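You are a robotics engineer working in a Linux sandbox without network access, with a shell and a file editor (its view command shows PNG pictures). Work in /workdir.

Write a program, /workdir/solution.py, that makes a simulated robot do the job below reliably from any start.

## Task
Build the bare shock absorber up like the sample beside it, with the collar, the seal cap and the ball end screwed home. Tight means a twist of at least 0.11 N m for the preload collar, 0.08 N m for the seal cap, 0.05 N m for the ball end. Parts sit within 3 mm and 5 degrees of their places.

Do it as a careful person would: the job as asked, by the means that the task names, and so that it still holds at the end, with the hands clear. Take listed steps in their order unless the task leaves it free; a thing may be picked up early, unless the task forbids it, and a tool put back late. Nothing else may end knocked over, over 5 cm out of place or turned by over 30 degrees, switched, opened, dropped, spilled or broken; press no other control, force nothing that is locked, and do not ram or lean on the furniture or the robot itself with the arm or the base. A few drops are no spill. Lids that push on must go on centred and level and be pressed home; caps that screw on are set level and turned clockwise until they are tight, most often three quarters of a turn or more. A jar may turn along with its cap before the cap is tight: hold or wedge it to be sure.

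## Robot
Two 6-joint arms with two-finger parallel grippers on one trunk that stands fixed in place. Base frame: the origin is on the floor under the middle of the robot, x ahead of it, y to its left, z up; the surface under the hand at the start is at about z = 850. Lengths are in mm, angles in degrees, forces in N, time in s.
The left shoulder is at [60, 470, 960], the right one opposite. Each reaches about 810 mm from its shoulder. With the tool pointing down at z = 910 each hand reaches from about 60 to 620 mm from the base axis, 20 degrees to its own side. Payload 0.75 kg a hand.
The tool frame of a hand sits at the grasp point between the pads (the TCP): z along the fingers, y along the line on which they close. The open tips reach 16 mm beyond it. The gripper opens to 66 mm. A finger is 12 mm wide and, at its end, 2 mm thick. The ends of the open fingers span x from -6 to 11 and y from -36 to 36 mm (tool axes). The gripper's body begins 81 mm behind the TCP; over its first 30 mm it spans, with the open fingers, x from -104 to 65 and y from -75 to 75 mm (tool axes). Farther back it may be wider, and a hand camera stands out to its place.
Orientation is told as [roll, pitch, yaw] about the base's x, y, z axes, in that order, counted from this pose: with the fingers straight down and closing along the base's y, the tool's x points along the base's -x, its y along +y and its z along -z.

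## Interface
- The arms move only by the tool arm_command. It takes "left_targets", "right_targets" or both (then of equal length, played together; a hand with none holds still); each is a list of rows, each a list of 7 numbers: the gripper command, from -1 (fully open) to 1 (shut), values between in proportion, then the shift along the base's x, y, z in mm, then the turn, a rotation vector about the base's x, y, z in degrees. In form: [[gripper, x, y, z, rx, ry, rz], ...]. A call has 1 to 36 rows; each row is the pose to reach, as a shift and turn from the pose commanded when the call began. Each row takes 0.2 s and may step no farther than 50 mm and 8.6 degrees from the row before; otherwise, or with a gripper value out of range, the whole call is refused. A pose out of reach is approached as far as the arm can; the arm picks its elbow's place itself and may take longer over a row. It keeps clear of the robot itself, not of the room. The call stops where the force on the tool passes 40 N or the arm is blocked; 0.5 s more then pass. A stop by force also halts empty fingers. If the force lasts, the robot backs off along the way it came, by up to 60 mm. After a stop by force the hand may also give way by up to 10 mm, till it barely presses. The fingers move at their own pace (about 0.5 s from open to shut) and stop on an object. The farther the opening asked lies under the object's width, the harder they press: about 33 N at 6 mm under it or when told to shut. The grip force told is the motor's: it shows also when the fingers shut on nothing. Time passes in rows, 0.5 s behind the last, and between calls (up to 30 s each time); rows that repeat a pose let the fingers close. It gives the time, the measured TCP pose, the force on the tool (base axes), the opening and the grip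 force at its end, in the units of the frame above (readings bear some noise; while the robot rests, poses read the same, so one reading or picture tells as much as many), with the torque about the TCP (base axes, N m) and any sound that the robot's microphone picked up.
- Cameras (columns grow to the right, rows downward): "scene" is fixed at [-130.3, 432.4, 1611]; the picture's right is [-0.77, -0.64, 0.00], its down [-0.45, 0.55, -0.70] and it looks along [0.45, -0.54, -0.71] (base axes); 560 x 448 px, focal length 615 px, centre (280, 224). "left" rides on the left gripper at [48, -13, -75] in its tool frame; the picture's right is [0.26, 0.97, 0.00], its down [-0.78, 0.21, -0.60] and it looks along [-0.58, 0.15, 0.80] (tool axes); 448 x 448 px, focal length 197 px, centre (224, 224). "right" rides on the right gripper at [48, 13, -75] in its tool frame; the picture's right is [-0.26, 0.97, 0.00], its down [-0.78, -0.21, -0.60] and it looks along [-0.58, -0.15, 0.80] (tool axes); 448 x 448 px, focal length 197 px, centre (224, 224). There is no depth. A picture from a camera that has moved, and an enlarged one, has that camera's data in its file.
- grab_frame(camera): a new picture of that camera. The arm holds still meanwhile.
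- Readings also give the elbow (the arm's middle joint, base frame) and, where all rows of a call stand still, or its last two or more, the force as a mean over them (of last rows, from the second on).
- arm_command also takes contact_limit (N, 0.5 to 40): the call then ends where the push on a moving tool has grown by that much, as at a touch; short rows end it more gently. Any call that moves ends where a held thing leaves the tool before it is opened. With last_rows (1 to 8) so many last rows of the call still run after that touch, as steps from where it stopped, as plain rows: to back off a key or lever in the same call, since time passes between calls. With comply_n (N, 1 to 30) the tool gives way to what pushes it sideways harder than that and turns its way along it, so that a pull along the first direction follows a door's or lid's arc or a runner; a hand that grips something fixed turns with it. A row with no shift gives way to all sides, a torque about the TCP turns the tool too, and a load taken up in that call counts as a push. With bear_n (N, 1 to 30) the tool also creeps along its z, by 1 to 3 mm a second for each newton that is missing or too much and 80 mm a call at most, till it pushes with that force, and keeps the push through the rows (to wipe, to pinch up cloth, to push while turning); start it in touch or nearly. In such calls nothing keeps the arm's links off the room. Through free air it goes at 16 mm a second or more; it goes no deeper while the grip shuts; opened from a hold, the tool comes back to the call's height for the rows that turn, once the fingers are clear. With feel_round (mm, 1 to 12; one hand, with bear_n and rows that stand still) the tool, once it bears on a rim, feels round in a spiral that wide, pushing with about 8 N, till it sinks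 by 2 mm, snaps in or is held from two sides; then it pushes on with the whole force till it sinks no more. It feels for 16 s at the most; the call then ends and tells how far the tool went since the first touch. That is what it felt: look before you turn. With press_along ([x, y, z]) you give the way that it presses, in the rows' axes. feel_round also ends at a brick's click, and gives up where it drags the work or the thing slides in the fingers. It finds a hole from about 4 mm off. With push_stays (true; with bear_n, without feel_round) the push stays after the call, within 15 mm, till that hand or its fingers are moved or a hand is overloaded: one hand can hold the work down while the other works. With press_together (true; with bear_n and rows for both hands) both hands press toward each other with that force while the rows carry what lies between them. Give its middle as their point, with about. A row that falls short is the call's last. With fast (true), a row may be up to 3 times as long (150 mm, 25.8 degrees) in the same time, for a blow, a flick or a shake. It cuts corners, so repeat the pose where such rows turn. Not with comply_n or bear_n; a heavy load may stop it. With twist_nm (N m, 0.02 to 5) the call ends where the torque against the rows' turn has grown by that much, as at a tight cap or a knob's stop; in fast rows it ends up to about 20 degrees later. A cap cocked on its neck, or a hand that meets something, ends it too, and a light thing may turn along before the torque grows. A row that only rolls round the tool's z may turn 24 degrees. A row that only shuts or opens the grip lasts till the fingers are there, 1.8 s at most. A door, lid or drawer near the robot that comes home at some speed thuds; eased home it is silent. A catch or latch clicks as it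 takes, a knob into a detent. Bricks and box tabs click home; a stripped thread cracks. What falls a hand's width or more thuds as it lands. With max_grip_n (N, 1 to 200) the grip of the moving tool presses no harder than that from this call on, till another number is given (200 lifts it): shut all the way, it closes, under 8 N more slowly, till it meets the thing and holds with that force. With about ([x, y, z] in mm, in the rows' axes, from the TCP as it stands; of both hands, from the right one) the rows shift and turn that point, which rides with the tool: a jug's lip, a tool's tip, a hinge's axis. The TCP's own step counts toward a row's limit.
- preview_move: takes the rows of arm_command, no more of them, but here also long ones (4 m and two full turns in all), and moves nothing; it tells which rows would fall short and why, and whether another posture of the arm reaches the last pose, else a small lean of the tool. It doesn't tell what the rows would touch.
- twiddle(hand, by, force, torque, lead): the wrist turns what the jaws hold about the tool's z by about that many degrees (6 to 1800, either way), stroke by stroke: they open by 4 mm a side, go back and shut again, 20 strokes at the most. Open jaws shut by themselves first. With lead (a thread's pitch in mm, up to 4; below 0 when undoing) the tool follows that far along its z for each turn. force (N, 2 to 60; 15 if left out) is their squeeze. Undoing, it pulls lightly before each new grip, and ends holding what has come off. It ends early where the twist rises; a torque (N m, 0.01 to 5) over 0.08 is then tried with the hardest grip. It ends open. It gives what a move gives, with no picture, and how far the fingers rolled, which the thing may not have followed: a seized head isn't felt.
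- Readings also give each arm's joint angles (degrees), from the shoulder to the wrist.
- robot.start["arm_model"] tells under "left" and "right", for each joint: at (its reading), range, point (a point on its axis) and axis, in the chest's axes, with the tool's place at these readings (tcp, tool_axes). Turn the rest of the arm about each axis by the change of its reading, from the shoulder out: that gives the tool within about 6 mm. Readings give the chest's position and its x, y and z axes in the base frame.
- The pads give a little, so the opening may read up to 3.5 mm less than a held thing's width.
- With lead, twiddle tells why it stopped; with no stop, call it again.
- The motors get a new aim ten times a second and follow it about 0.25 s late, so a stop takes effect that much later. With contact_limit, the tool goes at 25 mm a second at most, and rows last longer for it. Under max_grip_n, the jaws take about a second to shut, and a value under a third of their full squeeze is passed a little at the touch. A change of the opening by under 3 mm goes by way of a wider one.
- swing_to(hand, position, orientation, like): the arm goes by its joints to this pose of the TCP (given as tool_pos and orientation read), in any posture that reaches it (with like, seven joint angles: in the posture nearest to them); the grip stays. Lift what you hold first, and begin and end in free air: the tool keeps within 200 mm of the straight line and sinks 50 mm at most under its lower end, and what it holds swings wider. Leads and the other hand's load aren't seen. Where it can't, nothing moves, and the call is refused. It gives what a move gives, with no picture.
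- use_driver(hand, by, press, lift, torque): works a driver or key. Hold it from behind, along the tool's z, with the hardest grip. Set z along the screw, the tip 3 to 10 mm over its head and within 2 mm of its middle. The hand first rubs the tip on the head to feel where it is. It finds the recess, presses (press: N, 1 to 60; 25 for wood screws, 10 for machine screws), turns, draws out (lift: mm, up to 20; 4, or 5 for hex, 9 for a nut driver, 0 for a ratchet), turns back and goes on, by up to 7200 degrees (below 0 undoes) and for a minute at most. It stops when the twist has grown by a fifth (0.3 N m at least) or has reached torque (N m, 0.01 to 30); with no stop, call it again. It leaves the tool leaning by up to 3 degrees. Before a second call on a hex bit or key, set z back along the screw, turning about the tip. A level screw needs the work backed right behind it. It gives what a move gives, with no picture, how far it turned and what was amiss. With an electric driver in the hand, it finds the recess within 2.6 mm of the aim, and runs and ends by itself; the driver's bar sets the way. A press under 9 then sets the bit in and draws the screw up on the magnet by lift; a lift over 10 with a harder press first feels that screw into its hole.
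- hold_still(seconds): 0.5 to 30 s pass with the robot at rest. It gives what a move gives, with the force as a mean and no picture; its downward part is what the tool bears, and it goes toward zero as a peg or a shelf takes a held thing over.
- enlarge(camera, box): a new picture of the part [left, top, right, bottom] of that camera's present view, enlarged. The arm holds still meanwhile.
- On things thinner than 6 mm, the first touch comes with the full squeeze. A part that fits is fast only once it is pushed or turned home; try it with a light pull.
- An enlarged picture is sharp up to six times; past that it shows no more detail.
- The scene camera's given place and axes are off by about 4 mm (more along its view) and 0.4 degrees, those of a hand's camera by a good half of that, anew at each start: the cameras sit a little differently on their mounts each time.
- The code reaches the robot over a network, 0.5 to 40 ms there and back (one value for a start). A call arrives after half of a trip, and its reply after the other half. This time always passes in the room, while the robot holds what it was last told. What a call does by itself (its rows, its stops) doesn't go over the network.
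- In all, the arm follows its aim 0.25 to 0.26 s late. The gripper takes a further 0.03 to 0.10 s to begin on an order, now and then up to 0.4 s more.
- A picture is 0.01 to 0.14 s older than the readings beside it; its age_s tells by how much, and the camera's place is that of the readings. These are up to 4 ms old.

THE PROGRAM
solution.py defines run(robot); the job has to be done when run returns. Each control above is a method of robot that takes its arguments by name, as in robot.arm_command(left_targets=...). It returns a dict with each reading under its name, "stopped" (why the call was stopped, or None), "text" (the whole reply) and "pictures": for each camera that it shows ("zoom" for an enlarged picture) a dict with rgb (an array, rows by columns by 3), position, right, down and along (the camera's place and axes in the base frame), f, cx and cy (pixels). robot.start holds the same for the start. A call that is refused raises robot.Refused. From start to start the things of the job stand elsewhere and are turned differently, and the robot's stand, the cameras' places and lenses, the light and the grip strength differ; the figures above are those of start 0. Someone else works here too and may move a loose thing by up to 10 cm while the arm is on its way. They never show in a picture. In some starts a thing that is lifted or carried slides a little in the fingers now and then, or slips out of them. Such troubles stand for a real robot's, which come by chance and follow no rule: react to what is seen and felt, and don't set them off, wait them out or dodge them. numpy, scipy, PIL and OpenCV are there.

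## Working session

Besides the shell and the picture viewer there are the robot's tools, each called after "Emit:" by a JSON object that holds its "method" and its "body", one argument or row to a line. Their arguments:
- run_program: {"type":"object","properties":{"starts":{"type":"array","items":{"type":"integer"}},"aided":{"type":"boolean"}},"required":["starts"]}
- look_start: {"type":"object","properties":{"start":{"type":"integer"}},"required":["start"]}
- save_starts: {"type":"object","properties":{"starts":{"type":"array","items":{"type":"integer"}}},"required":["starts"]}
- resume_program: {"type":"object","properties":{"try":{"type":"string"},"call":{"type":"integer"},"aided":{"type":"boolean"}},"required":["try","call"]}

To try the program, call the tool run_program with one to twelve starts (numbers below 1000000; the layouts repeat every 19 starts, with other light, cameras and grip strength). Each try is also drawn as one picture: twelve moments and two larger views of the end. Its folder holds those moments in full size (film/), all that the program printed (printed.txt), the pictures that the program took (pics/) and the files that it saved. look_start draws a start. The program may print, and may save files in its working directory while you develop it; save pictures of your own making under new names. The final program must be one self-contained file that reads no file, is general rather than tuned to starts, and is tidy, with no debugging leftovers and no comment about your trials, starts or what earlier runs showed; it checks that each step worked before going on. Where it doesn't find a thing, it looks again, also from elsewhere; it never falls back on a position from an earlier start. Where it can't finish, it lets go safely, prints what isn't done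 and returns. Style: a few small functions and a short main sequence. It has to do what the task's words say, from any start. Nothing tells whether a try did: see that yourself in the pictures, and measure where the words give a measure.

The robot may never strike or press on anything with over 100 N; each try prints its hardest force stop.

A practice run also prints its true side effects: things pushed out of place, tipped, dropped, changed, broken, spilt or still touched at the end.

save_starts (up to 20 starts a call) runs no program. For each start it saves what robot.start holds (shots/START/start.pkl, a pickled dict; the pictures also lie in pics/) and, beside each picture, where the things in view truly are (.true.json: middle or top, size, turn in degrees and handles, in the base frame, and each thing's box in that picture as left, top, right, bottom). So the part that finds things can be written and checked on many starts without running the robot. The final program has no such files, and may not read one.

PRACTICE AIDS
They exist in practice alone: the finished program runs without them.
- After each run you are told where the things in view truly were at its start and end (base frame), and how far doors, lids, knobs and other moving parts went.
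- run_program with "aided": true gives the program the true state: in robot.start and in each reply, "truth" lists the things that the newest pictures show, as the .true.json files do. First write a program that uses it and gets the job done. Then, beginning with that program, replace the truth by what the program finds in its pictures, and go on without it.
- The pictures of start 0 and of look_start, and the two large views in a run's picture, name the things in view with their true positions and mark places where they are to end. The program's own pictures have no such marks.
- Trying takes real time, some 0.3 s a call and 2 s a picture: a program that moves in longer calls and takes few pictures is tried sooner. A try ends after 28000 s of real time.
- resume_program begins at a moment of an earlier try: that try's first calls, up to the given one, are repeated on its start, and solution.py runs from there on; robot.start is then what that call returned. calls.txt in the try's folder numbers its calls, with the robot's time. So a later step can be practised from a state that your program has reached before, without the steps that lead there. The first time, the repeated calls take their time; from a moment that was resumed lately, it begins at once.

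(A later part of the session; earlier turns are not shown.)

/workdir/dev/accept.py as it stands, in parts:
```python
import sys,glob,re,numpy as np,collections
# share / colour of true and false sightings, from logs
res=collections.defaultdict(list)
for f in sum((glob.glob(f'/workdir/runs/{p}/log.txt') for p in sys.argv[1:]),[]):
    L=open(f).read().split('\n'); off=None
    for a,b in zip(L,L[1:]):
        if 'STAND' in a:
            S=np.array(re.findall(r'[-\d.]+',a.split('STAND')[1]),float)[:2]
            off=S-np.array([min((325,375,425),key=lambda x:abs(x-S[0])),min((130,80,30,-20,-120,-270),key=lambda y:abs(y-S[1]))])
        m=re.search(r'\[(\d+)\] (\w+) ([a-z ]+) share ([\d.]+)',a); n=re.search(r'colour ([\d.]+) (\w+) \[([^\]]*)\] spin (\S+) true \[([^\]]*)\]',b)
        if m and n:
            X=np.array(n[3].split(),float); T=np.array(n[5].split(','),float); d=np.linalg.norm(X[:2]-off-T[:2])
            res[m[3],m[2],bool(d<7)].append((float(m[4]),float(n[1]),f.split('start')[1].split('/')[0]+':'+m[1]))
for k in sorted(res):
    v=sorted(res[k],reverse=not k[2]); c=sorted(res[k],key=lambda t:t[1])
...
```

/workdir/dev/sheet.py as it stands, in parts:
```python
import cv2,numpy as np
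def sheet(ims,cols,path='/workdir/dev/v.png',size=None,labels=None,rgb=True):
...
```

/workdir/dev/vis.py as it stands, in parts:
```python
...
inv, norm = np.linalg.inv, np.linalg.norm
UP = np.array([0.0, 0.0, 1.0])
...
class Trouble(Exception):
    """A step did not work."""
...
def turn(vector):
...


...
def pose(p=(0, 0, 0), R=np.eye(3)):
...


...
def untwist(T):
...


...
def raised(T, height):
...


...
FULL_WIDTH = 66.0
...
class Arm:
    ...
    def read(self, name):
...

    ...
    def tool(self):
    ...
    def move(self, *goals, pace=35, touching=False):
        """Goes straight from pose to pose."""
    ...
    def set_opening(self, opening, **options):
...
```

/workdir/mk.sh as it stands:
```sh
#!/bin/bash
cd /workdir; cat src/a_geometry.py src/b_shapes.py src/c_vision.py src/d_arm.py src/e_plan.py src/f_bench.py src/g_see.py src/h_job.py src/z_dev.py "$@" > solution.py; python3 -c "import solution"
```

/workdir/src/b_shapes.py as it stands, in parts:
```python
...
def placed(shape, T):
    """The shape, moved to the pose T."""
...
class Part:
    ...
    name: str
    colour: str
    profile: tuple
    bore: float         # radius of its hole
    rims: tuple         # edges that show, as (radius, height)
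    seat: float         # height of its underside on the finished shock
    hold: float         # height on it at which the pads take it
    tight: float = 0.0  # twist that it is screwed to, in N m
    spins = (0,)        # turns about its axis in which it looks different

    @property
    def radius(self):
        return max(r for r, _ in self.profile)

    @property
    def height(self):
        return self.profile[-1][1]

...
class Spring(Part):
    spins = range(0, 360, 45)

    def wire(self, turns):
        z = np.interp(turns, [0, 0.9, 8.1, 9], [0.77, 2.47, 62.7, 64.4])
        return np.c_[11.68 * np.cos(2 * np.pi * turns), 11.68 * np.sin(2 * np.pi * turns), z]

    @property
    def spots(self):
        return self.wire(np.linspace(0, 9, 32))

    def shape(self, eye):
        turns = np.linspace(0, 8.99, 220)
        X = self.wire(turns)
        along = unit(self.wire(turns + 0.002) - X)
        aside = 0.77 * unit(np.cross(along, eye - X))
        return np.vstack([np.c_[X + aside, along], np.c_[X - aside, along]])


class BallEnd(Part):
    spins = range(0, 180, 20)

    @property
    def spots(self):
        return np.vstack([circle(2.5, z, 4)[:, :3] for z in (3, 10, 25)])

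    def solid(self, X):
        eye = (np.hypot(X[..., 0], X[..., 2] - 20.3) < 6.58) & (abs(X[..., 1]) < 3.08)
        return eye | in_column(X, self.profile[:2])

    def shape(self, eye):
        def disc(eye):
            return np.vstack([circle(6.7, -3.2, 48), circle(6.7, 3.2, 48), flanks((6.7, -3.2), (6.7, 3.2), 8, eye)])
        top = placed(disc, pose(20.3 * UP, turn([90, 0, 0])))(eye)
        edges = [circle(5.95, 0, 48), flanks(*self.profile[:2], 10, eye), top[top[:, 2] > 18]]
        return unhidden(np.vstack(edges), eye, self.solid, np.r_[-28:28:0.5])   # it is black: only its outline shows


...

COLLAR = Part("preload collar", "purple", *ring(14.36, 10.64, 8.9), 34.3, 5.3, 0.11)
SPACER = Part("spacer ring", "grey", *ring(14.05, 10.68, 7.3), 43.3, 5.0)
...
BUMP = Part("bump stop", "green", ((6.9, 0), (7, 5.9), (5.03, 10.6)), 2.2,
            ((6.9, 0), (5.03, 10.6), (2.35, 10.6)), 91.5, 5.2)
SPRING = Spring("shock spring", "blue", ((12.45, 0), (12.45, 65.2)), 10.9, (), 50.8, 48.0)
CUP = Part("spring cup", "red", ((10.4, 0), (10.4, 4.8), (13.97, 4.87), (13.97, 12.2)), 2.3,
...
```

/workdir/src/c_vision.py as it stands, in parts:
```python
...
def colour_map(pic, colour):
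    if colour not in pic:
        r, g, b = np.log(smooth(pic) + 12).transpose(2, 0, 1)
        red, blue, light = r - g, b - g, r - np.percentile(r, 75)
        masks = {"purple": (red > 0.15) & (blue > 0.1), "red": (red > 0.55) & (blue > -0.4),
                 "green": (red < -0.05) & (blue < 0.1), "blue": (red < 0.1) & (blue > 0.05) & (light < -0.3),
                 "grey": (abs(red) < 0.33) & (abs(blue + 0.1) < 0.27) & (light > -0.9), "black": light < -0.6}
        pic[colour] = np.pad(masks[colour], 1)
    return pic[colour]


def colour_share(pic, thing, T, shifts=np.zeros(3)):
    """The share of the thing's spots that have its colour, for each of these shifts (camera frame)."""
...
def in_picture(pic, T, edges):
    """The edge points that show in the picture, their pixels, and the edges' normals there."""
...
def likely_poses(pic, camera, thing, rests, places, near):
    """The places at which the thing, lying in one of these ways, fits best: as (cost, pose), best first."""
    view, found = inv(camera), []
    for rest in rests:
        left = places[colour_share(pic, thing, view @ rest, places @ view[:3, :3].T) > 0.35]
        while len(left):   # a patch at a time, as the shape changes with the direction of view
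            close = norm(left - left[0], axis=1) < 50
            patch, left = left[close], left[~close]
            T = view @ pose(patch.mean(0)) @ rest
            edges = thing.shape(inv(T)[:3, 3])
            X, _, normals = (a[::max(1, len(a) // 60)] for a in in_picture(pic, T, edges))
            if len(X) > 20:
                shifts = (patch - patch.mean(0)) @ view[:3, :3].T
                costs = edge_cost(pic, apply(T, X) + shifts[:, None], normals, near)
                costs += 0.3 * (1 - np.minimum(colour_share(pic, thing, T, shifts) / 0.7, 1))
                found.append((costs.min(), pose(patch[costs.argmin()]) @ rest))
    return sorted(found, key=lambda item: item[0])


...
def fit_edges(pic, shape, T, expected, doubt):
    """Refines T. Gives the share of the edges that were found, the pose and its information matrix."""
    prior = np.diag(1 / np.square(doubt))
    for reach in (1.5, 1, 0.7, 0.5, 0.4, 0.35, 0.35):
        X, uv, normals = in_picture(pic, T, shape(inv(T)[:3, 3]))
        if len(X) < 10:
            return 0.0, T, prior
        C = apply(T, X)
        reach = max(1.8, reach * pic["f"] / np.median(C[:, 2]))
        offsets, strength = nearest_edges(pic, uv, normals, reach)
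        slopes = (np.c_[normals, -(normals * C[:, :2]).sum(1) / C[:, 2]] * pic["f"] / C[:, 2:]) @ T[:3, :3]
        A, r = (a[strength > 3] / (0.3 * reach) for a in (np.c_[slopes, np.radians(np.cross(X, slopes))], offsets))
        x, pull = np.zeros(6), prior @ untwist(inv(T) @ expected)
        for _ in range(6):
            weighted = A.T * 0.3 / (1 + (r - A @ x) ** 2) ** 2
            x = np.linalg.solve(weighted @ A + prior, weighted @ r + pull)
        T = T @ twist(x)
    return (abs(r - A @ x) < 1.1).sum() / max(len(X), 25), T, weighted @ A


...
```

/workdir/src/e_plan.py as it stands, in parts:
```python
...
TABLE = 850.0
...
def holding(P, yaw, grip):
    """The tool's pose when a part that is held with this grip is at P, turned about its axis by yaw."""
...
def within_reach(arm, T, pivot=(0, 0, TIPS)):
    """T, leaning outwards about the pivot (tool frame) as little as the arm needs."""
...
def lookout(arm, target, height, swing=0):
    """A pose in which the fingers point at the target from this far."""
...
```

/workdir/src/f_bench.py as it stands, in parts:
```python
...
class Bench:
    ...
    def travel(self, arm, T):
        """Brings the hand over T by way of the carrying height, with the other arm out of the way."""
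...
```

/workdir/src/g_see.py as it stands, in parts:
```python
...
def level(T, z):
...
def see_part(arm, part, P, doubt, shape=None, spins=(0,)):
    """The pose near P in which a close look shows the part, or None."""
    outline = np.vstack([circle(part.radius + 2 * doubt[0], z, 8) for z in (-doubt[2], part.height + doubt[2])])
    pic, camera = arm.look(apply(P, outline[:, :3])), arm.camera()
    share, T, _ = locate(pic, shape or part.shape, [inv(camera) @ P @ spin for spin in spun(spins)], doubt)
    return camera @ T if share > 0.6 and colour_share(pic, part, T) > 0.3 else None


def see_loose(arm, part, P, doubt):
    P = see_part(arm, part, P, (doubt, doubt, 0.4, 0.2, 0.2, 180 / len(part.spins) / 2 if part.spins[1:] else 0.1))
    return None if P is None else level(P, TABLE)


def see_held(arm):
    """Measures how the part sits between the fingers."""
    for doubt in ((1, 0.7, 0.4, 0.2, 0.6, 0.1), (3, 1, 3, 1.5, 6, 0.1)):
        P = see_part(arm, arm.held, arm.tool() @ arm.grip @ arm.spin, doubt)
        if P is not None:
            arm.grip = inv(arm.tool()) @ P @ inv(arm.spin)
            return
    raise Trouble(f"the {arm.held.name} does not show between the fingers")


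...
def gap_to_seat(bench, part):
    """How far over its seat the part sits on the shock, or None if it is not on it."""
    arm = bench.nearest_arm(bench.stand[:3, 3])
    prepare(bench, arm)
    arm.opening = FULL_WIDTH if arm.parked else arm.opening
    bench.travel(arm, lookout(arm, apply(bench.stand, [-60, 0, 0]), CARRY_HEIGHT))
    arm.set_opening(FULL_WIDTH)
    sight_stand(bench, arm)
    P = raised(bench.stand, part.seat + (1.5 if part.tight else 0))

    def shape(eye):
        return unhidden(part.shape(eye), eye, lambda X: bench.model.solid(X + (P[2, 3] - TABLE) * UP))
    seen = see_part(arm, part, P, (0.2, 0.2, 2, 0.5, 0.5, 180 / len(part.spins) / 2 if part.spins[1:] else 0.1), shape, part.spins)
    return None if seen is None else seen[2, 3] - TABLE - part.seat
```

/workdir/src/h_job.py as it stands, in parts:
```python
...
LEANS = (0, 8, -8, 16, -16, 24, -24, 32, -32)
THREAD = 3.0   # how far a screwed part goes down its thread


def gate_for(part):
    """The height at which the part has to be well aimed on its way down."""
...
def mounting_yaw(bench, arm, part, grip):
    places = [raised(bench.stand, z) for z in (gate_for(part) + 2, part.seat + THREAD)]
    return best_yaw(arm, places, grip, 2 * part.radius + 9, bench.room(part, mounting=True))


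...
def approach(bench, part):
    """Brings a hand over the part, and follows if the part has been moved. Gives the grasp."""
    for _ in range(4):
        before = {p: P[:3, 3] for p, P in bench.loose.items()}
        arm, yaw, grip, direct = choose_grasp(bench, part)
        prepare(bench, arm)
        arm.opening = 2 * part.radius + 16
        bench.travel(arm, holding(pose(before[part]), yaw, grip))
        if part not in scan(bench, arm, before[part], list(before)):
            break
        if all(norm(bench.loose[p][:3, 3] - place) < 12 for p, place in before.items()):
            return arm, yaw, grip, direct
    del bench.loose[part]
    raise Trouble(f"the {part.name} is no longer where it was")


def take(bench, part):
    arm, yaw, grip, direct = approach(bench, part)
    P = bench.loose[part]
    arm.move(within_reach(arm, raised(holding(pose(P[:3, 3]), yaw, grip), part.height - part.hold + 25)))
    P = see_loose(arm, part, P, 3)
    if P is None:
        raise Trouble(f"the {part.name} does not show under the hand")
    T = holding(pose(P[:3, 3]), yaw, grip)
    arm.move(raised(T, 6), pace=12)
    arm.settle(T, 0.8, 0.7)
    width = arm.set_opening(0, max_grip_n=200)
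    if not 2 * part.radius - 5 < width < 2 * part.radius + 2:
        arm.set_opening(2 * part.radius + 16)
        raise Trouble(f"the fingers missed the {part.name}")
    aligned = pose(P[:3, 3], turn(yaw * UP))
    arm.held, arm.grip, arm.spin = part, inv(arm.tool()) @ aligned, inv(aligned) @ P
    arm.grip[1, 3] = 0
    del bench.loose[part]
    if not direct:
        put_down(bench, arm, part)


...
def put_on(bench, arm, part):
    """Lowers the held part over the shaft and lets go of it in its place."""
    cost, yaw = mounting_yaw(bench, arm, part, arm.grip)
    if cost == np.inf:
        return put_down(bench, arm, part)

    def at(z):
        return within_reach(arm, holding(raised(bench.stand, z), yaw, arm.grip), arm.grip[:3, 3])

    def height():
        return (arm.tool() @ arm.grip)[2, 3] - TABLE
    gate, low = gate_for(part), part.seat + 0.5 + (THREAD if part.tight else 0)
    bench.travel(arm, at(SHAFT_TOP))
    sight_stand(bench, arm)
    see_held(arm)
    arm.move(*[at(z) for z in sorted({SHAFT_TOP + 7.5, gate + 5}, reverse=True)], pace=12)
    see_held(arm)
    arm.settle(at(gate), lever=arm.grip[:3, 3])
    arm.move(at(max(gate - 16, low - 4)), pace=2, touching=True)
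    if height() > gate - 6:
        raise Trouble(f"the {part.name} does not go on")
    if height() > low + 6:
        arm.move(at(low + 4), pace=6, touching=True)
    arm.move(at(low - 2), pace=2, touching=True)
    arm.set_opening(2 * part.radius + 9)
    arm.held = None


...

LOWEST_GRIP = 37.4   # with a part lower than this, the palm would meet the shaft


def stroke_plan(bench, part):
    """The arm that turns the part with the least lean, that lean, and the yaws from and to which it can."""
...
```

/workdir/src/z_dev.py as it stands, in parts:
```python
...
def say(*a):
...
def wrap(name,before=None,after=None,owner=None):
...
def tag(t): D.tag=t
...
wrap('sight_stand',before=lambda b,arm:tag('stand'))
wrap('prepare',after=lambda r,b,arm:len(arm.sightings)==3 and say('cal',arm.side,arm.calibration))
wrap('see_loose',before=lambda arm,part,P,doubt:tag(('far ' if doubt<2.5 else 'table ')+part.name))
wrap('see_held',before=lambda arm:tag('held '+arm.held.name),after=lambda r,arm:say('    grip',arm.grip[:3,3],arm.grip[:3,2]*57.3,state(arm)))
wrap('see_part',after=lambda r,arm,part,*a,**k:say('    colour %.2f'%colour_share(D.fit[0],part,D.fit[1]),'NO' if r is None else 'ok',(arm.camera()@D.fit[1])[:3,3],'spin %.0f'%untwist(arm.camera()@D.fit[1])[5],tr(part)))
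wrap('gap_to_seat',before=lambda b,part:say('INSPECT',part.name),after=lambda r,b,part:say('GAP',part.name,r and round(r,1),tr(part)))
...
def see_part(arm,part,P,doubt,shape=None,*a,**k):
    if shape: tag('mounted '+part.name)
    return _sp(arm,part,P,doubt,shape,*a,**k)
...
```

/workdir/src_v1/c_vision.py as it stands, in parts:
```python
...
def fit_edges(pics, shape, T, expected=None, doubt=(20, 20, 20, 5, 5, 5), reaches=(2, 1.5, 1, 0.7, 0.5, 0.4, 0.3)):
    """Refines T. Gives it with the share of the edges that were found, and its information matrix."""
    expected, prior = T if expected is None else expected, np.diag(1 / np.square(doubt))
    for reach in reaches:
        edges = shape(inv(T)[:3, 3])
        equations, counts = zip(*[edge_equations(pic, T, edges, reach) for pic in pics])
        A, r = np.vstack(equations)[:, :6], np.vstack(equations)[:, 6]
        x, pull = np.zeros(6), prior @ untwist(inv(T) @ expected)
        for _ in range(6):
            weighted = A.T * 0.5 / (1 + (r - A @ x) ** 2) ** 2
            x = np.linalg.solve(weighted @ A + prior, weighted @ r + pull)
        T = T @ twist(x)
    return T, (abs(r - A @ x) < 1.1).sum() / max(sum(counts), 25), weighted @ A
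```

View /workdir/dev/v.png

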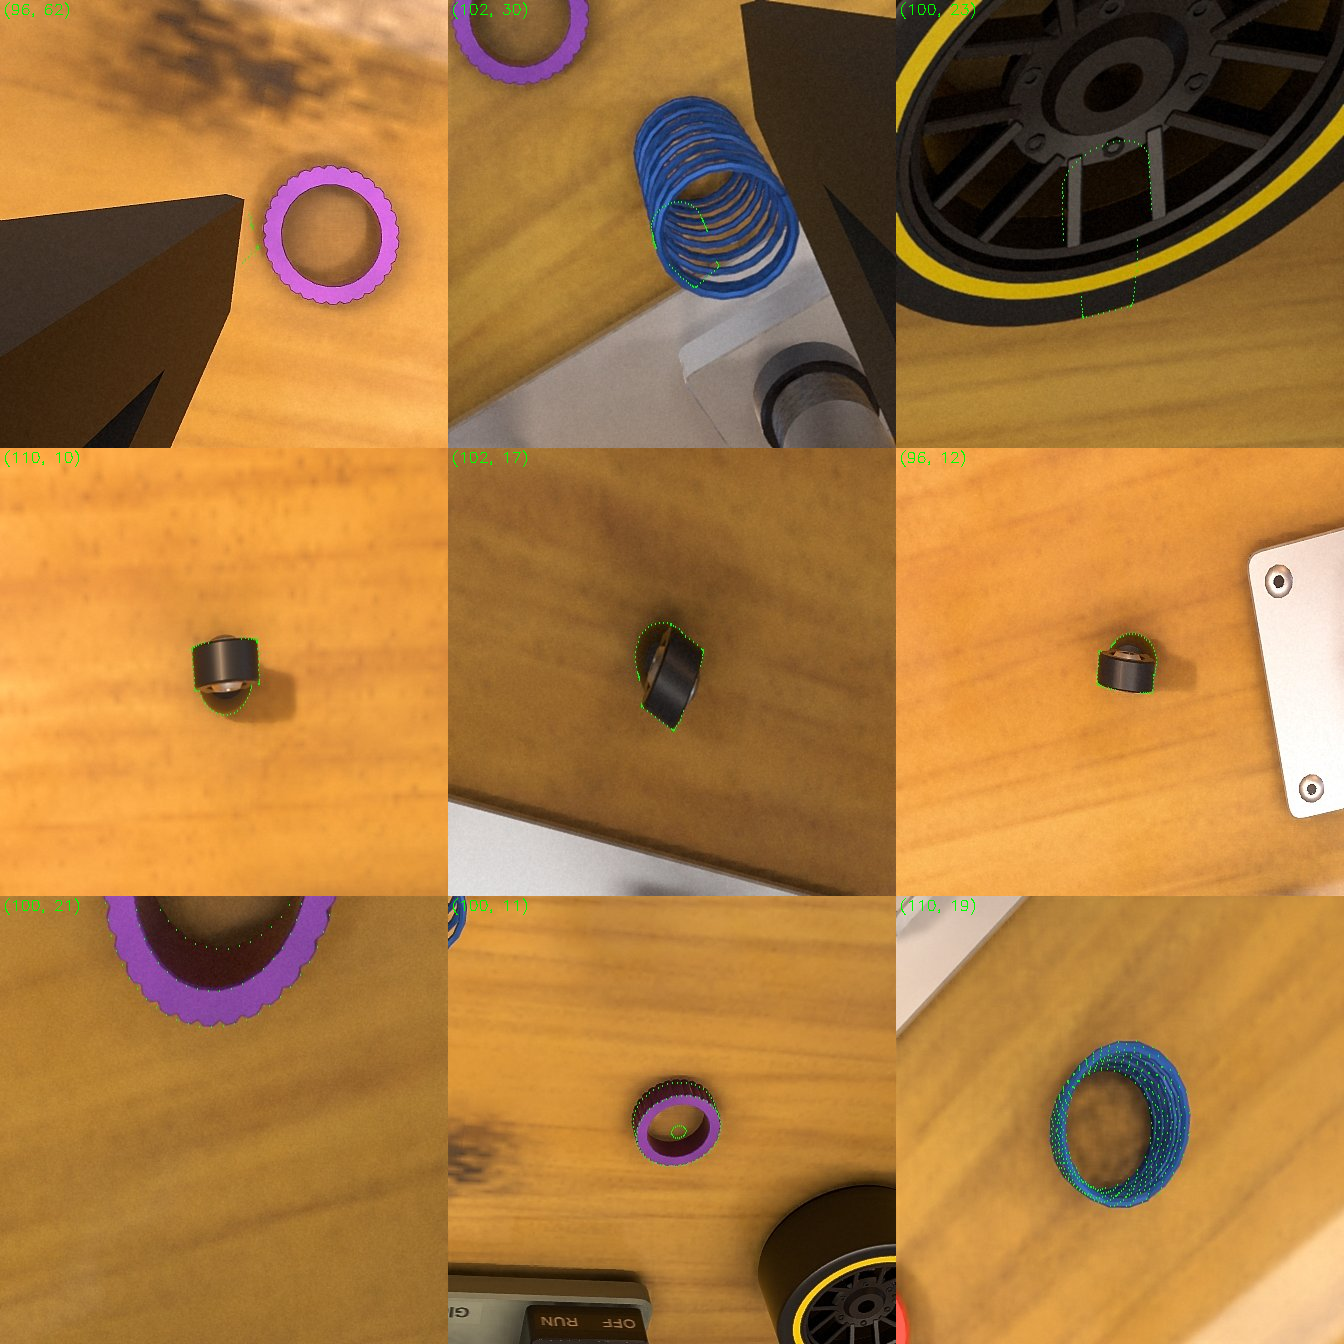

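```bash
cd /workdir && tail -qn1 runs/015*/log.txt; python3 - <<'EOF'
def sub(f,*pairs):
    s=open('/workdir/src/'+f).read()
    for a,b in zip(pairs[::2],pairs[1::2]):
        assert s.count(a)==1,(f,a,s.count(a)); s=s.replace(a,b)
    open('/workdir/src/'+f,'w').write(s)
open('/workdir/dev/ed.py','w').write('''def sub(f,*pairs):
    s=open('/workdir/src/'+f).read()
    for a,b in zip(pairs[::2],pairs[1::2]):
        assert s.count(a)==1,(f,a,s.count(a)); s=s.replace(a,b)
    open('/workdir/src/'+f,'w').write(s)
''')
sub('c_vision.py','''(red > 0.55) & (blue > -0.4),''','''(red > 0.55) & (abs(blue + 0.1) < 0.3),''',
'''(light > -0.9), "black": light < -0.6}''','''(light > -0.9),
                 "black": (light < -0.6) & (blue < 0.15)}''',
'''        X, uv, normals = in_picture(pic, T, shape(inv(T)[:3, 3]))
        if len(X) < 10:
            return 0.0, T, prior''','''        edges = shape(inv(T)[:3, 3])
        X, uv, normals = in_picture(pic, T, edges)
        if len(X) < 10:
            return 0.0, T, prior''',
'max(len(X), 25), T','max(len(X), 0.7 * len(edges)), T',
'            if len(X) > 20:','            if len(X) > min(50, 0.5 * len(edges)):')
sub('b_shapes.py','''    spins = (0,)        # turns''','''    sure: float = 0.53  # share of its edges that has to be found; less will do where the colour is rare
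    spins = (0,)        # turns''',
'34.3, 5.3, 0.11)','34.3, 5.3, 0.11, sure=0.3)','91.5, 5.2)','91.5, 5.2, sure=0.4)','50.8, 48.0)','50.8, 48.0, sure=0.25)')
sub('g_see.py','''    """The pose near P in which a close look shows the part, or None."""''','''    """The share of its edges, and the pose near P, in which a close look shows the part; else 0 and None."""''',
'''    return camera @ T if share > 0.6 and colour_share(pic, part, T) > 0.3 else None''',
'''    return (share, camera @ T) if share > part.sure and colour_share(pic, part, T) > 0.4 else (0, None)''',
'''    P = see_part(arm, part, P, (doubt, doubt, 0.4, 0.2, 0.2, 180 / len(part.spins) / 2 if part.spins[1:] else 0.1))
    return None if P is None else level(P, TABLE)''','''    share, P = see_part(arm, part, P, (doubt, doubt, 0.4, 0.2, 0.2, part.spin_doubt), spins=part.spins[::2] if part is SPRING else (0,))
    return level(P, TABLE) if share else None''',
'''    for doubt in ((1, 0.7, 0.4, 0.2, 0.6, 0.1), (3, 1, 3, 1.5, 6, 0.1)):
        P = see_part(arm, arm.held, arm.tool() @ arm.grip @ arm.spin, doubt)
        if P is not None:
            arm.grip = inv(arm.tool()) @ P @ inv(arm.spin)
            return
    raise Trouble(f"the {arm.held.name} does not show between the fingers")''',
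'''    part, P = arm.held, arm.tool() @ arm.grip
    fits = [see_part(arm, part, P, doubt, placed(part.shape, arm.spin))
            for doubt in ((1, 0.7, 0.4, 0.2, 0.6, part.spin_doubt / 4), (3, 1, 3, 1.5, 6, part.spin_doubt / 4))]
    share, P = fits[int(fits[1][0] > fits[0][0] + 0.15)]
    if not share:
        raise Trouble(f"the {part.name} does not show between the fingers")
    grip = inv(arm.tool()) @ P
    spin = pose(R=turn(untwist(inv(arm.grip) @ grip)[5] * UP))
    arm.grip, arm.spin = grip @ inv(spin), spin @ arm.spin''',
'''    seen = see_part(arm, part, P, (0.2, 0.2, 2, 0.5, 0.5, 180 / len(part.spins) / 2 if part.spins[1:] else 0.1), shape, part.spins)
    return None if seen is None else seen[2, 3] - TABLE - part.seat''','''    share, seen = see_part(arm, part, P, (0.2, 0.2, 2, 0.5, 0.5, part.spin_doubt), shape, part.spins)
    return seen[2, 3] - TABLE - part.seat if share else None''',
'''    arm.opening = FULL_WIDTH if arm.parked else arm.opening
''','')
sub('b_shapes.py','''    spins = (0,)        # turns about its axis in which it looks different
''','''    spins, spin_doubt = (0,), 0.1   # turns about its axis in which it looks different
''','spins = range(0, 360, 45)','spins, spin_doubt = range(0, 360, 45), 20','spins = range(0, 180, 20)','spins, spin_doubt = range(0, 180, 20), 10')
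sub('h_job.py','''THREAD = 3.0   # how far a screwed part goes down its thread
''','''THREAD = 3.0         # how far a screwed part goes down its thread
LOWEST_GRIP = 37.4   # with a part lower than this, the palm of the upright hand would meet the shaft
''','''LOWEST_GRIP = 37.4   # with a part lower than this, the palm would meet the shaft


''','',
'(gate_for(part) + 2, part.seat + THREAD)]','(gate_for(part) + 2, max(part.seat, LOWEST_GRIP))]',
'''part.seat + 0.5 + (THREAD if part.tight else 0)
''','''max(part.seat + 0.5 + (THREAD if part.tight else 0), LOWEST_GRIP + 12)
''',
'''        arm.opening = 2 * part.radius + 16
        bench.travel(arm, holding(pose(before[part]), yaw, grip))
''','''        bench.travel(arm, lookout(arm, before[part] - [25, 0, 0], 200))
        arm.set_opening(FULL_WIDTH)
''',
'''    P = bench.loose[part]
    arm.move(within_reach(arm, raised(holding(pose(P[:3, 3]), yaw, grip), part.height - part.hold + 25)))
    P = see_loose(arm, part, P, 3)
''','''    P, arm.opening = bench.loose[part], 2 * part.radius + 16
    T = holding(pose(P[:3, 3]), yaw, grip)
    bench.travel(arm, T)
    arm.move(within_reach(arm, raised(T, part.height - part.hold + 25)))
    P = see_loose(arm, part, P, 3)
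''')
sub('z_dev.py',"'NO' if r is None else 'ok'","'ok' if r[0] else 'NO'","    if shape: tag('mounted '+part.name)","    if shape and not arm.held: tag('mounted '+part.name)",
"wrap('prepare',after=lambda r,b,arm:len(arm.sightings)==3 and say('cal',arm.side,arm.calibration))","wrap('calibrate',after=lambda r,arm,*a:len(arm.sightings)==3 and say('cal',arm.side,arm.calibration),owner=Arm)")
EOF
./mk.sh
```

```text
 308.2 END [] real 402
 366.8 END [] real 540
 245.3 END [] real 341
 453.8 END [] real 618
```

Emit:
{"method": "run_program", "body": {
  "starts": [96,100,102,110],
  "aided": true
}}

```text
start 96: the program ran to its end; ended at 725 s after 626 calls; force stops 0; side effects: sh end is still touched; picture: runs/016_start96/film.png
truly, at the start (base frame, mm): bump stop middle [261.0, -11.0, 855.0], turned 86.0 degrees; spacer ring middle [408.0, 206.0, 854.0], turned -52.0 degrees; shock spring middle [387.0, 80.0, 882.0], turned -138.0 degrees; spring cup middle [405.0, 414.0, 856.0], turned 103.0 degrees; preload collar middle [446.0, 13.0, 854.0], turned 142.0 degrees; seal cap middle [267.0, 276.0, 856.0], turned -91.0 degrees; ball end middle [311.0, 53.0, 864.0], turned -110.0 degrees; steering wheel middle [516.0, 306.0, 1002.0], turned to 0.0 degrees (shut 0.0, open 35.0); steering trim knob middle [557.0, 318.0, 1043.0], turned to -0.0 degrees (shut -90.0, open 90.0); transmitter power switch middle [557.0, 367.0, 1042.0], slid to 0.0 (shut 0.0, open 8.0); truing lever middle [576.0, 53.0, 1005.0], turned to -0.0 degrees (shut 0.0, open 28.0); yellow-ringed spare front wheel middle [510.0, 200.0, 867.0], turned -90.0 degrees; radio transmitter middle [560.0, 332.0, 966.0], turned -90.0 degrees; truer switch middle [544.0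, 104.0, 890.0], slid to 0.0 (shut 0.0, open 12.0); truer arbor middle [583.0, 30.0, 920.0], turned to -0.0 degrees (shut 0.0, open 360.0); sanding block middle [540.0, -165.0, 865.0], turned 0.0 degrees
truly, at the end (base frame, mm): bump stop middle [325.0, 130.0, 947.0], turned 125.0 degrees; spacer ring middle [325.0, 129.0, 897.0], turned -45.0 degrees; shock spring middle [325.0, 129.0, 933.0], turned -110.0 degrees; spring cup middle [325.0, 130.0, 968.0], turned 124.0 degrees; preload collar middle [325.0, 130.0, 889.0], turned -109.0 degrees; seal cap middle [325.0, 130.0, 936.0], turned -166.0 degrees; ball end middle [274.0, 469.0, 1156.0], turned -49.0 degrees; transmitter power switch middle [557.0, 367.0, 1042.0], slid to 0.0 (shut 0.0, open 8.0); steering wheel middle [516.0, 306.0, 1002.0], turned to 0.0 degrees (shut 0.0, open 35.0); steering trim knob middle [557.0, 318.0, 1043.0], turned to -0.0 degrees (shut -90.0, open 90.0); radio transmitter middle [560.0, 332.0, 966.0], turned -90.0 degrees; red charging lead middle [573.0, 535.0, 853.0]
truly, parts that move: steering wheel turns from 0 (shut) to 35 (open) degrees: 0 at the start, 0 to 0 on the way, 0 at the end; steering trim knob turns from -90 (shut) to 90 (open) degrees: -0 at the start, -0 to -0 on the way, -0 at the end; transmitter power switch slides from 0 (shut) to 8 (open) mm: 0 at the start, 0 to 0 on the way, 0 at the end; truing lever turns from 0 (shut) to 28 (open) degrees: -0 at the start, -0 to -0 on the way, -0 at the end; truer switch slides from 0 (shut) to 12 (open) mm: 0 at the start, 0 to 0 on the way, 0 at the end; truer arbor turns from 0 (shut) to 360 (open) degrees: -0 at the start, -0 to -0 on the way, -0 at the end
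Trying again: the bump stop does not show under the hand.
Trying again: the ball end does not show between the fingers.
Trying again: the ball end does not show between the fingers.
Trying again: the ball end does not show between the fingers.
Trying again: the ball end does not show between the fingers.
Trying again: the ball end does not show between the fingers.
Trying again: the ball end does not show between the fingers.
Trying again: the ball end does not show between the fingers.
Trying again: the ball end does not show between the fingers.
Trying again: the ball end does not show between the fingers.
Trying again: the ball end does not show between the fingers.
Trying again: the ball end does not show between the fingers.
Trying again: the ball end does not show between the fingers.
Trying again: the ball end does not show between the fingers.
Trying again: the ball end does not show between the fingers.
Trying again: the ball end does not show between the fingers.
Trying again: the ball end does not show between the fingers.
Trying again: the ball end does not show between the fingers.
Trying again: the ball end does not show between the fingers.
Trying again: the ball end does not show between the fingers.
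Stopped: the ball end could not be put on.

start 100: the program ran to its end; ended at 989 s after 801 calls; force stops 0; side effects: sh end is still touched; picture: runs/016_start100/film.png
truly, at the start (base frame, mm): bump stop middle [370.0, 137.0, 855.0], turned 58.0 degrees; spacer ring middle [515.0, 176.0, 854.0], turned -62.0 degrees; shock spring middle [461.0, -78.0, 882.0], turned -45.0 degrees; spring cup middle [358.0, 342.0, 856.0], turned 78.0 degrees; preload collar middle [553.0, 18.0, 854.0], turned 127.0 degrees; seal cap middle [505.0, 222.0, 856.0], turned -178.0 degrees; ball end middle [349.0, 15.0, 864.0], turned -39.0 degrees; steering wheel middle [616.0, 206.0, 1002.0], turned to 0.0 degrees (shut 0.0, open 35.0); steering trim knob middle [657.0, 218.0, 1043.0], turned to -0.0 degrees (shut -90.0, open 90.0); transmitter power switch middle [657.0, 267.0, 1042.0], slid to 0.0 (shut 0.0, open 8.0); yellow-ringed spare front wheel middle [610.0, 100.0, 867.0], turned -90.0 degrees; truing lever middle [675.0, -47.0, 1005.0], turned to -0.0 degrees (shut 0.0, open 28.0); radio transmitter middle [660.0, 232.0, 966.0], turned -90.0 degrees
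truly, at the end (base frame, mm): bump stop middle [425.0, 30.0, 947.0], turned -32.0 degrees; spacer ring middle [425.0, 30.0, 897.0], turned -20.0 degrees; shock spring middle [425.0, 30.0, 933.0], turned -36.0 degrees; spring cup middle [425.0, 30.0, 968.0], turned 47.0 degrees; preload collar middle [425.0, 30.0, 889.0], turned 157.0 degrees; seal cap middle [425.0, 30.0, 936.0], turned -178.0 degrees; ball end middle [270.0, 464.0, 1155.0], turned 1.0 degrees; transmitter power switch middle [657.0, 267.0, 1042.0], slid to 0.0 (shut 0.0, open 8.0)
truly, parts that move: steering wheel turns from 0 (shut) to 35 (open) degrees: 0 at the start, 0 to 0 on the way, 0 at the end; steering trim knob turns from -90 (shut) to 90 (open) degrees: -0 at the start, -0 to -0 on the way, -0 at the end; transmitter power switch slides from 0 (shut) to 8 (open) mm: 0 at the start, 0 to 0 on the way, 0 at the end; truing lever turns from 0 (shut) to 28 (open) degrees: -0 at the start, -0 to -0 on the way, -0 at the end; truer switch slides from 0 (shut) to 12 (open) mm: 0 at the start, 0 to 0 on the way, 0 at the end; truer arbor turns from 0 (shut) to 360 (open) degrees: -0 at the start, -0 to -0 on the way, -0 at the end; throttle trigger turns from 0 (shut) to 24 (open) degrees: -0 at the start, -0 to -0 on the way, -0 at the end; pack C connector turns from 0 (shut) to 40 (open) degrees: -0 at the start, -0 to -0 on the way, -0 at the end
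Trying again: the bump stop does not go on.
Trying again: the shock spring does not go on.
Trying again: the ball end does not show between the fingers.
Trying again: the ball end does not show between the fingers.
Trying again: the ball end does not show between the fingers.
Trying again: the ball end does not show between the fingers.
Trying again: the ball end does not show between the fingers.
Trying again: the ball end does not show between the fingers.
Trying again: the ball end does not show between the fingers.
Trying again: the ball end does not show between the fingers.
Trying again: the ball end does not show between the fingers.
Trying again: the ball end does not show between the fingers.
Trying again: the ball end does not show between the fingers.
Trying again: the ball end does not show between the fingers.
Trying again: the ball end does not show between the fingers.
Trying again: the ball end does not show between the fingers.
Trying again: the ball end does not show between the fingers.
Trying again: the ball end does not show between the fingers.
Trying again: the ball end does not show between the fingers.
Trying again: the ball end does not show between the fingers.
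Trying again: the ball end does not show between the fingers.
Stopped: the ball end could not be put on.

start 102: the program ran to its end; ended at 929 s after 716 calls; force stops 0; side effects: none; picture: runs/016_start102/film.png
truly, at the start (base frame, mm): bump stop middle [468.0, -220.0, 855.0], turned -133.0 degrees; spacer ring middle [360.0, 100.0, 854.0], turned -63.0 degrees; shock spring middle [431.0, -125.0, 882.0], turned -87.0 degrees; spring cup middle [398.0, 155.0, 856.0], turned 29.0 degrees; preload collar middle [477.0, -111.0, 854.0], turned -180.0 degrees; seal cap middle [447.0, -52.0, 856.0], turned 46.0 degrees; ball end middle [315.0, -40.0, 864.0], turned 161.0 degrees; pack C connector middle [556.0, 489.0, 879.0], turned to -0.0 degrees (shut 0.0, open 40.0); battery pack middle [556.0, 503.0, 869.0], turned -90.0 degrees; pack D connector middle [656.0, 489.0, 879.0], turned to -0.0 degrees (shut 0.0, open 40.0); battery pack middle [656.0, 503.0, 869.0], turned -90.0 degrees; truing lever middle [626.0, -197.0, 1005.0], turned to -0.0 degrees (shut 0.0, open 28.0); black charging lead middle [626.0, 292.0, 854.0]; red charging lead middle [623.0, 285.0, 853.0]; truer switch middle [594.0, -146.0, 890.0], slid to 0.0 (shut 0.0, open 12.0); truer arbor middle [633.0, -220.0, 920.0], turned to -0.0 degrees (shut 0.0, open 360.0)
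truly, at the end (base frame, mm): bump stop middle [375.0, -120.0, 947.0], turned 95.0 degrees; spacer ring middle [375.0, -120.0, 897.0], turned -63.0 degrees; shock spring middle [375.0, -119.0, 933.0], turned -176.0 degrees; spring cup middle [375.0, -120.0, 968.0], turned -1.0 degrees; preload collar middle [375.0, -120.0, 888.0], turned 73.0 degrees; seal cap middle [375.0, -120.0, 936.0], turned -103.0 degrees; ball end middle [375.0, -120.0, 988.0], turned -26.0 degrees; pack C connector middle [556.0, 489.0, 879.0], turned to -0.0 degrees (shut 0.0, open 40.0); battery pack middle [556.0, 503.0, 869.0], turned -90.0 degrees; sanding block middle [590.0, -415.0, 865.0], turned 0.0 degrees
truly, parts that move: pack C connector turns from 0 (shut) to 40 (open) degrees: -0 at the start, -0 to -0 on the way, -0 at the end; pack D connector turns from 0 (shut) to 40 (open) degrees: -0 at the start, -0 to -0 on the way, -0 at the end; truing lever turns from 0 (shut) to 28 (open) degrees: -0 at the start, -0 to -0 on the way, -0 at the end; truer switch slides from 0 (shut) to 12 (open) mm: 0 at the start, 0 to 0 on the way, 0 at the end; truer arbor turns from 0 (shut) to 360 (open) degrees: -0 at the start, -0 to -0 on the way, -0 at the end; steering wheel turns from 0 (shut) to 35 (open) degrees: 0 at the start, 0 to 0 on the way, 0 at the end; steering trim knob turns from -90 (shut) to 90 (open) degrees: -0 at the start, -0 to -0 on the way, -0 at the end; transmitter power switch slides from 0 (shut) to 8 (open) mm: 0 at the start, 0 to 0 on the way, 0 at the end

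start 110: the program ran to its end; ended at 702 s after 584 calls; force stops 0; side effects: sh end is still touched; picture: runs/016_start110/film.png
truly, at the start (base frame, mm): bump stop middle [298.0, -103.0, 855.0], turned 63.0 degrees; spacer ring middle [251.0, -198.0, 854.0], turned 88.0 degrees; shock spring middle [397.0, -178.0, 882.0], turned -12.0 degrees; spring cup middle [390.0, -250.0, 856.0], turned 83.0 degrees; preload collar middle [385.0, -333.0, 854.0], turned 157.0 degrees; seal cap middle [327.0, -352.0, 856.0], turned 68.0 degrees; ball end middle [252.0, -325.0, 864.0], turned -86.0 degrees; truing lever middle [575.0, -347.0, 1005.0], turned to -0.0 degrees (shut 0.0, open 28.0); truer arbor middle [583.0, -370.0, 920.0], turned to -0.0 degrees (shut 0.0, open 360.0); truer switch middle [544.0, -296.0, 890.0], slid to 0.0 (shut 0.0, open 12.0); steering wheel middle [515.0, -94.0, 1002.0], turned to 0.0 degrees (shut 0.0, open 35.0); pack C connector middle [506.0, 339.0, 879.0], turned to -0.0 degrees (shut 0.0, open 40.0); steering trim knob middle [557.0, -82.0, 1043.0], turned to -0.0 degrees (shut -90.0, open 90.0); battery pack middle [507.0, 353.0, 869.0], turned -90.0 degrees; yellow-ringed spare front wheel middle [510.0, -200.0, 867.0], turned -90.0 degrees; hex driver middle [439.0, 717.0, 859.0], turned 1.0 degrees
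truly, at the end (base frame, mm): bump stop middle [325.0, -270.0, 947.0], turned 47.0 degrees; spacer ring middle [325.0, -270.0, 897.0], turned -1.0 degrees; shock spring middle [325.0, -270.0, 933.0], turned -100.0 degrees; spring cup middle [325.0, -270.0, 968.0], turned -52.0 degrees; preload collar middle [325.0, -270.0, 889.0], turned 47.0 degrees; seal cap middle [325.0, -270.0, 936.0], turned 41.0 degrees; ball end middle [270.0, -469.0, 1153.0], turned -171.0 degrees; truing lever middle [575.0, -347.0, 1005.0], turned to -0.0 degrees (shut 0.0, open 28.0); pack C connector middle [506.0, 339.0, 879.0], turned to -0.0 degrees (shut 0.0, open 40.0); battery pack middle [507.0, 353.0, 869.0], turned -90.0 degrees; hex driver middle [439.0, 717.0, 859.0], turned 1.0 degrees; truer arbor middle [583.0, -370.0, 920.0], turned to -0.0 degrees (shut 0.0, open 360.0); pliers handle middle [239.0, 742.0, 858.0], turned to 0.0 degrees (shut 0.0, open 32.0); sanding block middle [540.0, -565.0, 865.0], turned 0.0 degrees; truer switch middle [544.0, -296.0, 890.0], slid to 0.0 (shut 0.0, open 12.0); pliers middle [246.0, 773.0, 857.0], turned -153.0 degrees
truly, parts that move: truing lever turns from 0 (shut) to 28 (open) degrees: -0 at the start, -0 to -0 on the way, -0 at the end; truer arbor turns from 0 (shut) to 360 (open) degrees: -0 at the start, -0 to -0 on the way, -0 at the end; truer switch slides from 0 (shut) to 12 (open) mm: 0 at the start, 0 to 0 on the way, 0 at the end; steering wheel turns from 0 (shut) to 35 (open) degrees: 0 at the start, 0 to 0 on the way, 0 at the end; pack C connector turns from 0 (shut) to 40 (open) degrees: -0 at the start, -0 to -0 on the way, -0 at the end; steering trim knob turns from -90 (shut) to 90 (open) degrees: -0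 at the start, -0 to -0 on the way, -0 at the end; pliers handle turns from 0 (shut) to 32 (open) degrees: 0 at the start, 0 to 0 on the way, 0 at the end; transmitter power switch slides from 0 (shut) to 8 (open) mm: 0 at the start, 0 to 0 on the way, 0 at the end
Trying again: the ball end does not show between the fingers.
Trying again: the ball end does not show between the fingers.
Trying again: the ball end does not show between the fingers.
Trying again: the ball end does not show between the fingers.
Trying again: the ball end does not show between the fingers.
Trying again: the ball end does not show between the fingers.
Trying again: the ball end does not show between the fingers.
Trying again: the ball end does not show between the fingers.
Trying again: the ball end does not show between the fingers.
Trying again: the ball end does not show between the fingers.
Trying again: the ball end does not show between the fingers.
Trying again: the ball end does not show between the fingers.
Trying again: the ball end does not show between the fingers.
Trying again: the ball end does not show between the fingers.
Trying again: the ball end does not show between the fingers.
Trying again: the ball end does not show between the fingers.
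Trying again: the ball end does not show between the fingers.
Trying again: the ball end does not show between the fingers.
Trying again: the ball end does not show between the fingers.
Stopped: the ball end could not be put on.
```

```bash
cd /workdir; tail -qn1 runs/016*/log.txt; python3 dev/accept.py '016*' | cut -c1-200; for s in 96 100 102 110; do grep -m4 "held ball" runs/016_start$s/log.txt | cut -c1-120; done; python3 - <<'EOF'
import sys,cv2,re; sys.path.insert(0,'dev')
from sheet import sheet
it=[]
for s in (96,100,102,110):
    L=open(f'runs/016_start{s}/log.txt').read()
    it+=[(s,int(re.findall(r'\[(\d+)\] table ball',L)[0]))]+[(s,int(n)) for n in re.findall(r'\[(\d+)\] held ball',L)[:2]]
sheet([cv2.imread(f'runs/016_start{s}/t{n:03d}.jpg') for s,n in it],3,path='dev/v.png',size=(400,400),labels=[str(i) for i in it],rgb=False)
EOF
```

```text
 988.6 END ['preload collar', 'spacer ring', 'seal cap', 'bump stop', 'shock spring', 'spring cup'] real 1354
 929.3 END ['preload collar', 'spacer ring', 'seal cap', 'bump stop', 'shock spring', 'spring cup', 'ball end'] real 1329
 702.4 END ['preload collar', 'spacer ring', 'seal cap', 'bump stop', 'shock spring', 'spring cup'] real 1043
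 724.8 END ['preload collar', 'spacer ring', 'seal cap', 'bump stop', 'shock spring', 'spring cup'] real 1071
('ball end', 'far', False) 22 0.48/1.00(102:21) 0.45/0.92(100:58) 0.44/0.83(102:59) 0.40/1.00(102:22) 0.38/0.92(96:30) 
('ball end', 'far', True) 17 0.51/0.83(110:41) 0.62/0.92(110:10) 0.67/0.92(102:16) 0.69/0.92(102:70) 0.72/1.00(96:71) | low colour 0.86/0.75(96:89)
('ball end', 'held', True) 118 0.22/1.00(96:107) 0.22/1.00(96:110) 0.22/1.00(96:128) 0.24/1.00(96:104) 0.24/1.00(96:113) | low colour 0.42/1.00(100:100)
('ball end', 'mounted', True) 2 0.76/1.00(102:106) 0.90/1.00(102:103) | low colour 0.90/1.00(102:103)
('ball end', 'table', True) 4 0.73/1.00(96:90) 0.75/1.00(102:96) 0.77/1.00(110:87) 0.82/1.00(100:98) | low colour 0.82/1.00(100:98)
('bump stop', 'far', True) 12 0.75/1.00(102:18) 0.77/0.88(96:58) 0.79/1.00(110:12) 0.80/0.94(110:56) 0.80/0.94(96:8) | low colour 0.77/0.88(96:58)
('bump stop', 'held', True) 20 0.24/0.88(102:63) 0.26/1.00(110:59) 0.38/1.00(96:64) 0.41/1.00(96:65) 0.43/1.00(110:61) | low colour 0.24/0.88(102:63)
('bump stop', 'mounted', True) 4 0.71/0.94(100:72) 0.76/0.94(102:68) 0.82/0.94(110:64) 0.84/0.94(96:69) | low colour 0.71/0.94(100:72)
('bump stop', 'table', False) 1 0.12/0.00(96:57) 
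('bump stop', 'table', True) 4 0.66/0.94(102:61) 0.70/1.00(100:60) 0.84/0.94(96:62) 1.00/0.94(110:57) | low colour 0.66/0.94(102:61)
('preload collar', 'far', True) 8 0.64/0.75(96:13) 0.67/0.94(110:14) 0.71/0.88(102:17) 0.75/0.94(110:6) 0.79/0.94(100:19) | low colour 0.92/0.75(100:6)
('preload collar', 'held', True) 16 0.51/0.94(102:25) 0.55/0.94(110:21) 0.59/1.00(96:22) 0.63/0.94(100:24) 0.64/0.69(110:19) | low colour 0.64/0.69(110:19)
('preload collar', 'mounted', True) 8 0.49/0.62(100:29) 0.49/0.62(110:24) 0.50/0.62(96:25) 0.52/0.62(96:28) 0.53/0.62(110:27) | low colour 0.49/0.62(100:29)
('preload collar', 'table', True) 4 0.54/0.81(100:22) 0.58/0.94(102:23) 0.59/1.00(96:18) 0.66/0.81(110:17) | low colour 0.54/0.81(100:22)
('seal cap', 'far', False) 3 0.30/0.44(102:8) 0.29/0.75(96:32) 0.27/0.75(96:33) 
('seal cap', 'far', True) 11 0.71/1.00(100:45) 0.73/0.94(102:20) 0.74/1.00(96:11) 0.77/1.00(110:8) 0.78/0.88(102:14) | low colour 0.78/0.88(102:14)
('seal cap', 'held', True) 16 0.48/0.94(96:48) 0.58/0.88(110:45) 0.58/0.88(110:47) 0.59/0.94(96:46) 0.61/0.88(100:49) | low colour 0.64/0.81(100:48)
('seal cap', 'mounted', True) 8 0.69/1.00(96:54) 0.70/0.94(96:51) 0.70/1.00(102:56) 0.70/1.00(110:50) 0.72/1.00(102:53) | low colour 0.70/0.94(96:51)
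('seal cap', 'table', True) 4 0.67/0.88(100:46) 0.72/0.94(110:43) 0.73/0.94(96:44) 0.75/0.88(102:46) | low colour 0.67/0.88(100:46)
('shock spring', 'far', True) 12 0.46/1.00(102:19) 0.55/1.00(96:14) 0.57/0.97(110:68) 0.58/1.00(100:73) 0.59/1.00(102:69) | low colour 0.60/0.97(102:58)
('shock spring', 'held', True) 20 0.42/0.94(96:74) 0.57/0.59(100:76) 0.60/0.53(100:81) 0.63/0.84(96:76) 0.64/0.81(96:75) | low colour 0.60/0.53(100:81)
('shock spring', 'mounted', True) 4 0.60/0.91(100:86) 0.61/0.91(96:79) 0.69/0.91(102:78) 0.71/0.88(110:76) | low colour 0.71/0.88(110:76)
('shock spring', 'table', True) 4 0.62/1.00(100:74) 0.62/1.00(96:72) 0.63/1.00(102:71) 0.64/1.00(110:69) | low colour 0.62/1.00(100:74)
('spacer ring', 'far', False) 4 0.48/0.12(100:8) 0.46/0.06(100:7) 0.38/0.19(102:7) 0.33/0.31(110:7) 
('spacer ring', 'far', True) 8 0.70/0.88(100:15) 0.70/0.94(100:35) 0.75/1.00(96:29) 0.85/0.81(102:34) 0.88/0.62(96:7) | low colour 0.88/0.62(96:7)
('spacer ring', 'held', True) 16 0.84/0.69(102:40) 0.84/0.88(102:39) 0.85/0.75(100:42) 0.85/0.75(96:39) 0.86/0.75(100:41) | low colour 0.84/0.69(102:40)
('spacer ring', 'mounted', True) 4 0.67/0.88(100:44) 0.77/0.81(110:38) 0.78/0.88(102:43) 0.81/0.81(96:41) | low colour 0.81/0.81(96:41)
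('spacer ring', 'table', True) 4 0.94/0.75(102:36) 0.94/1.00(100:37) 0.96/0.94(96:34) 0.99/1.00(110:31) | low colour 0.94/0.75(102:36)
('spring cup', 'far', False) 1 0.31/0.81(96:17) 
('spring cup', 'far', True) 13 0.44/0.38(110:40) 0.74/1.00(100:18) 0.75/1.00(100:88) 0.75/1.00(110:9) 0.78/0.81(102:35) | low colour 0.44/0.38(110:40)
('spring cup', 'held', True) 16 0.60/0.88(110:81) 0.77/0.81(100:92) 0.84/0.88(110:80) 0.84/1.00(96:83) 0.85/0.81(100:94) | low colour 0.90/0.81(100:91)
('spring cup', 'mounted', True) 4 0.89/0.75(102:94) 0.90/0.75(100:96) 0.92/0.75(110:85) 0.92/0.75(96:88) | low colour 0.90/0.75(100:96)
('spring cup', 'table', True) 5 0.89/0.94(100:89) 0.97/1.00(102:84) 0.98/1.00(102:87) 0.98/1.00(96:81) 0.99/1.00(110:78) | low colour 0.89/0.94(100:89)
 651.7  [92] held ball end share 0.27 off [ 0.79  0.36  0.11  0.    0.11 -0.05] doubt [1.  0.7 0.4 0.2 0.6 2.5]
 651.7  [93] held ball end share 0.26 off [0.46 0.22 0.84 0.14 0.58 0.  ] doubt [3.  1.  3.  1.5 6.  2.5]
 655.2  [95] held ball end share 0.27 off [ 0.79  0.37  0.12 -0.01  0.09 -0.21] doubt [1.  0.7 0.4 0.2 0.6 2.5]
 655.2  [96] held ball end share 0.26 off [ 0.45  0.22  0.86  0.11  0.49 -0.02] doubt [3.  1.  3.  1.5 6.  2.5]
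 913.5  [100] held ball end share 0.42 off [ 0.3   0.07  0.08 -0.04  0.    0.03] doubt [1.  0.7 0.4 0.2 0.6 2.5]
 913.5  [101] held ball end share 0.44 off [ 0.04 -0.04  0.38 -0.24  0.89  0.17] doubt [3.  1.  3.  1.5 6.  2.5]
 917.2  [103] held ball end share 0.42 off [ 0.3   0.07  0.08 -0.04  0.    0.04] doubt [1.  0.7 0.4 0.2 0.6 2.5]
 917.2  [104] held ball end share 0.44 off [ 0.02 -0.03  0.39 -0.23  0.97  0.14] doubt [3.  1.  3.  1.5 6.  2.5]
 734.7  [98] held ball end share 0.40 off [-0.29  0.03 -0.02 -0.02  0.01 -1.9 ] doubt [1.  0.7 0.4 0.2 0.6 2.5]
 734.7  [99] held ball end share 0.65 off [-0.28 -0.53 -0.44 -1.52 -0.01 -0.98] doubt [3.  1.  3.  1.5 6.  2.5]
 737.4  [100] held ball end share 0.59 off [ 0.02 -0.02  0.   -0.    0.02 -0.23] doubt [1.  0.7 0.4 0.2 0.6 2.5]
 737.4  [101] held ball end share 0.60 off [-0.01  0.    0.23 -0.05 -0.04 -0.15] doubt [3.  1.  3.  1.5 6.  2.5]
 623.2  [89] held ball end share 0.35 off [ 0.22 -0.3   0.02 -0.04  0.18 -1.28] doubt [1.  0.7 0.4 0.2 0.6 2.5]
 623.2  [90] held ball end share 0.35 off [ 0.17 -0.33  0.16 -0.33  0.24 -0.52] doubt [3.  1.  3.  1.5 6.  2.5]
 627.1  [92] held ball end share 0.35 off [ 0.22 -0.3   0.02 -0.04  0.19 -1.33] doubt [1.  0.7 0.4 0.2 0.6 2.5]
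 627.1  [93] held ball end share 0.35 off [ 0.18 -0.33  0.15 -0.36  0.2  -0.52] doubt [3.  1.  3.  1.5 6.  2.5]
```

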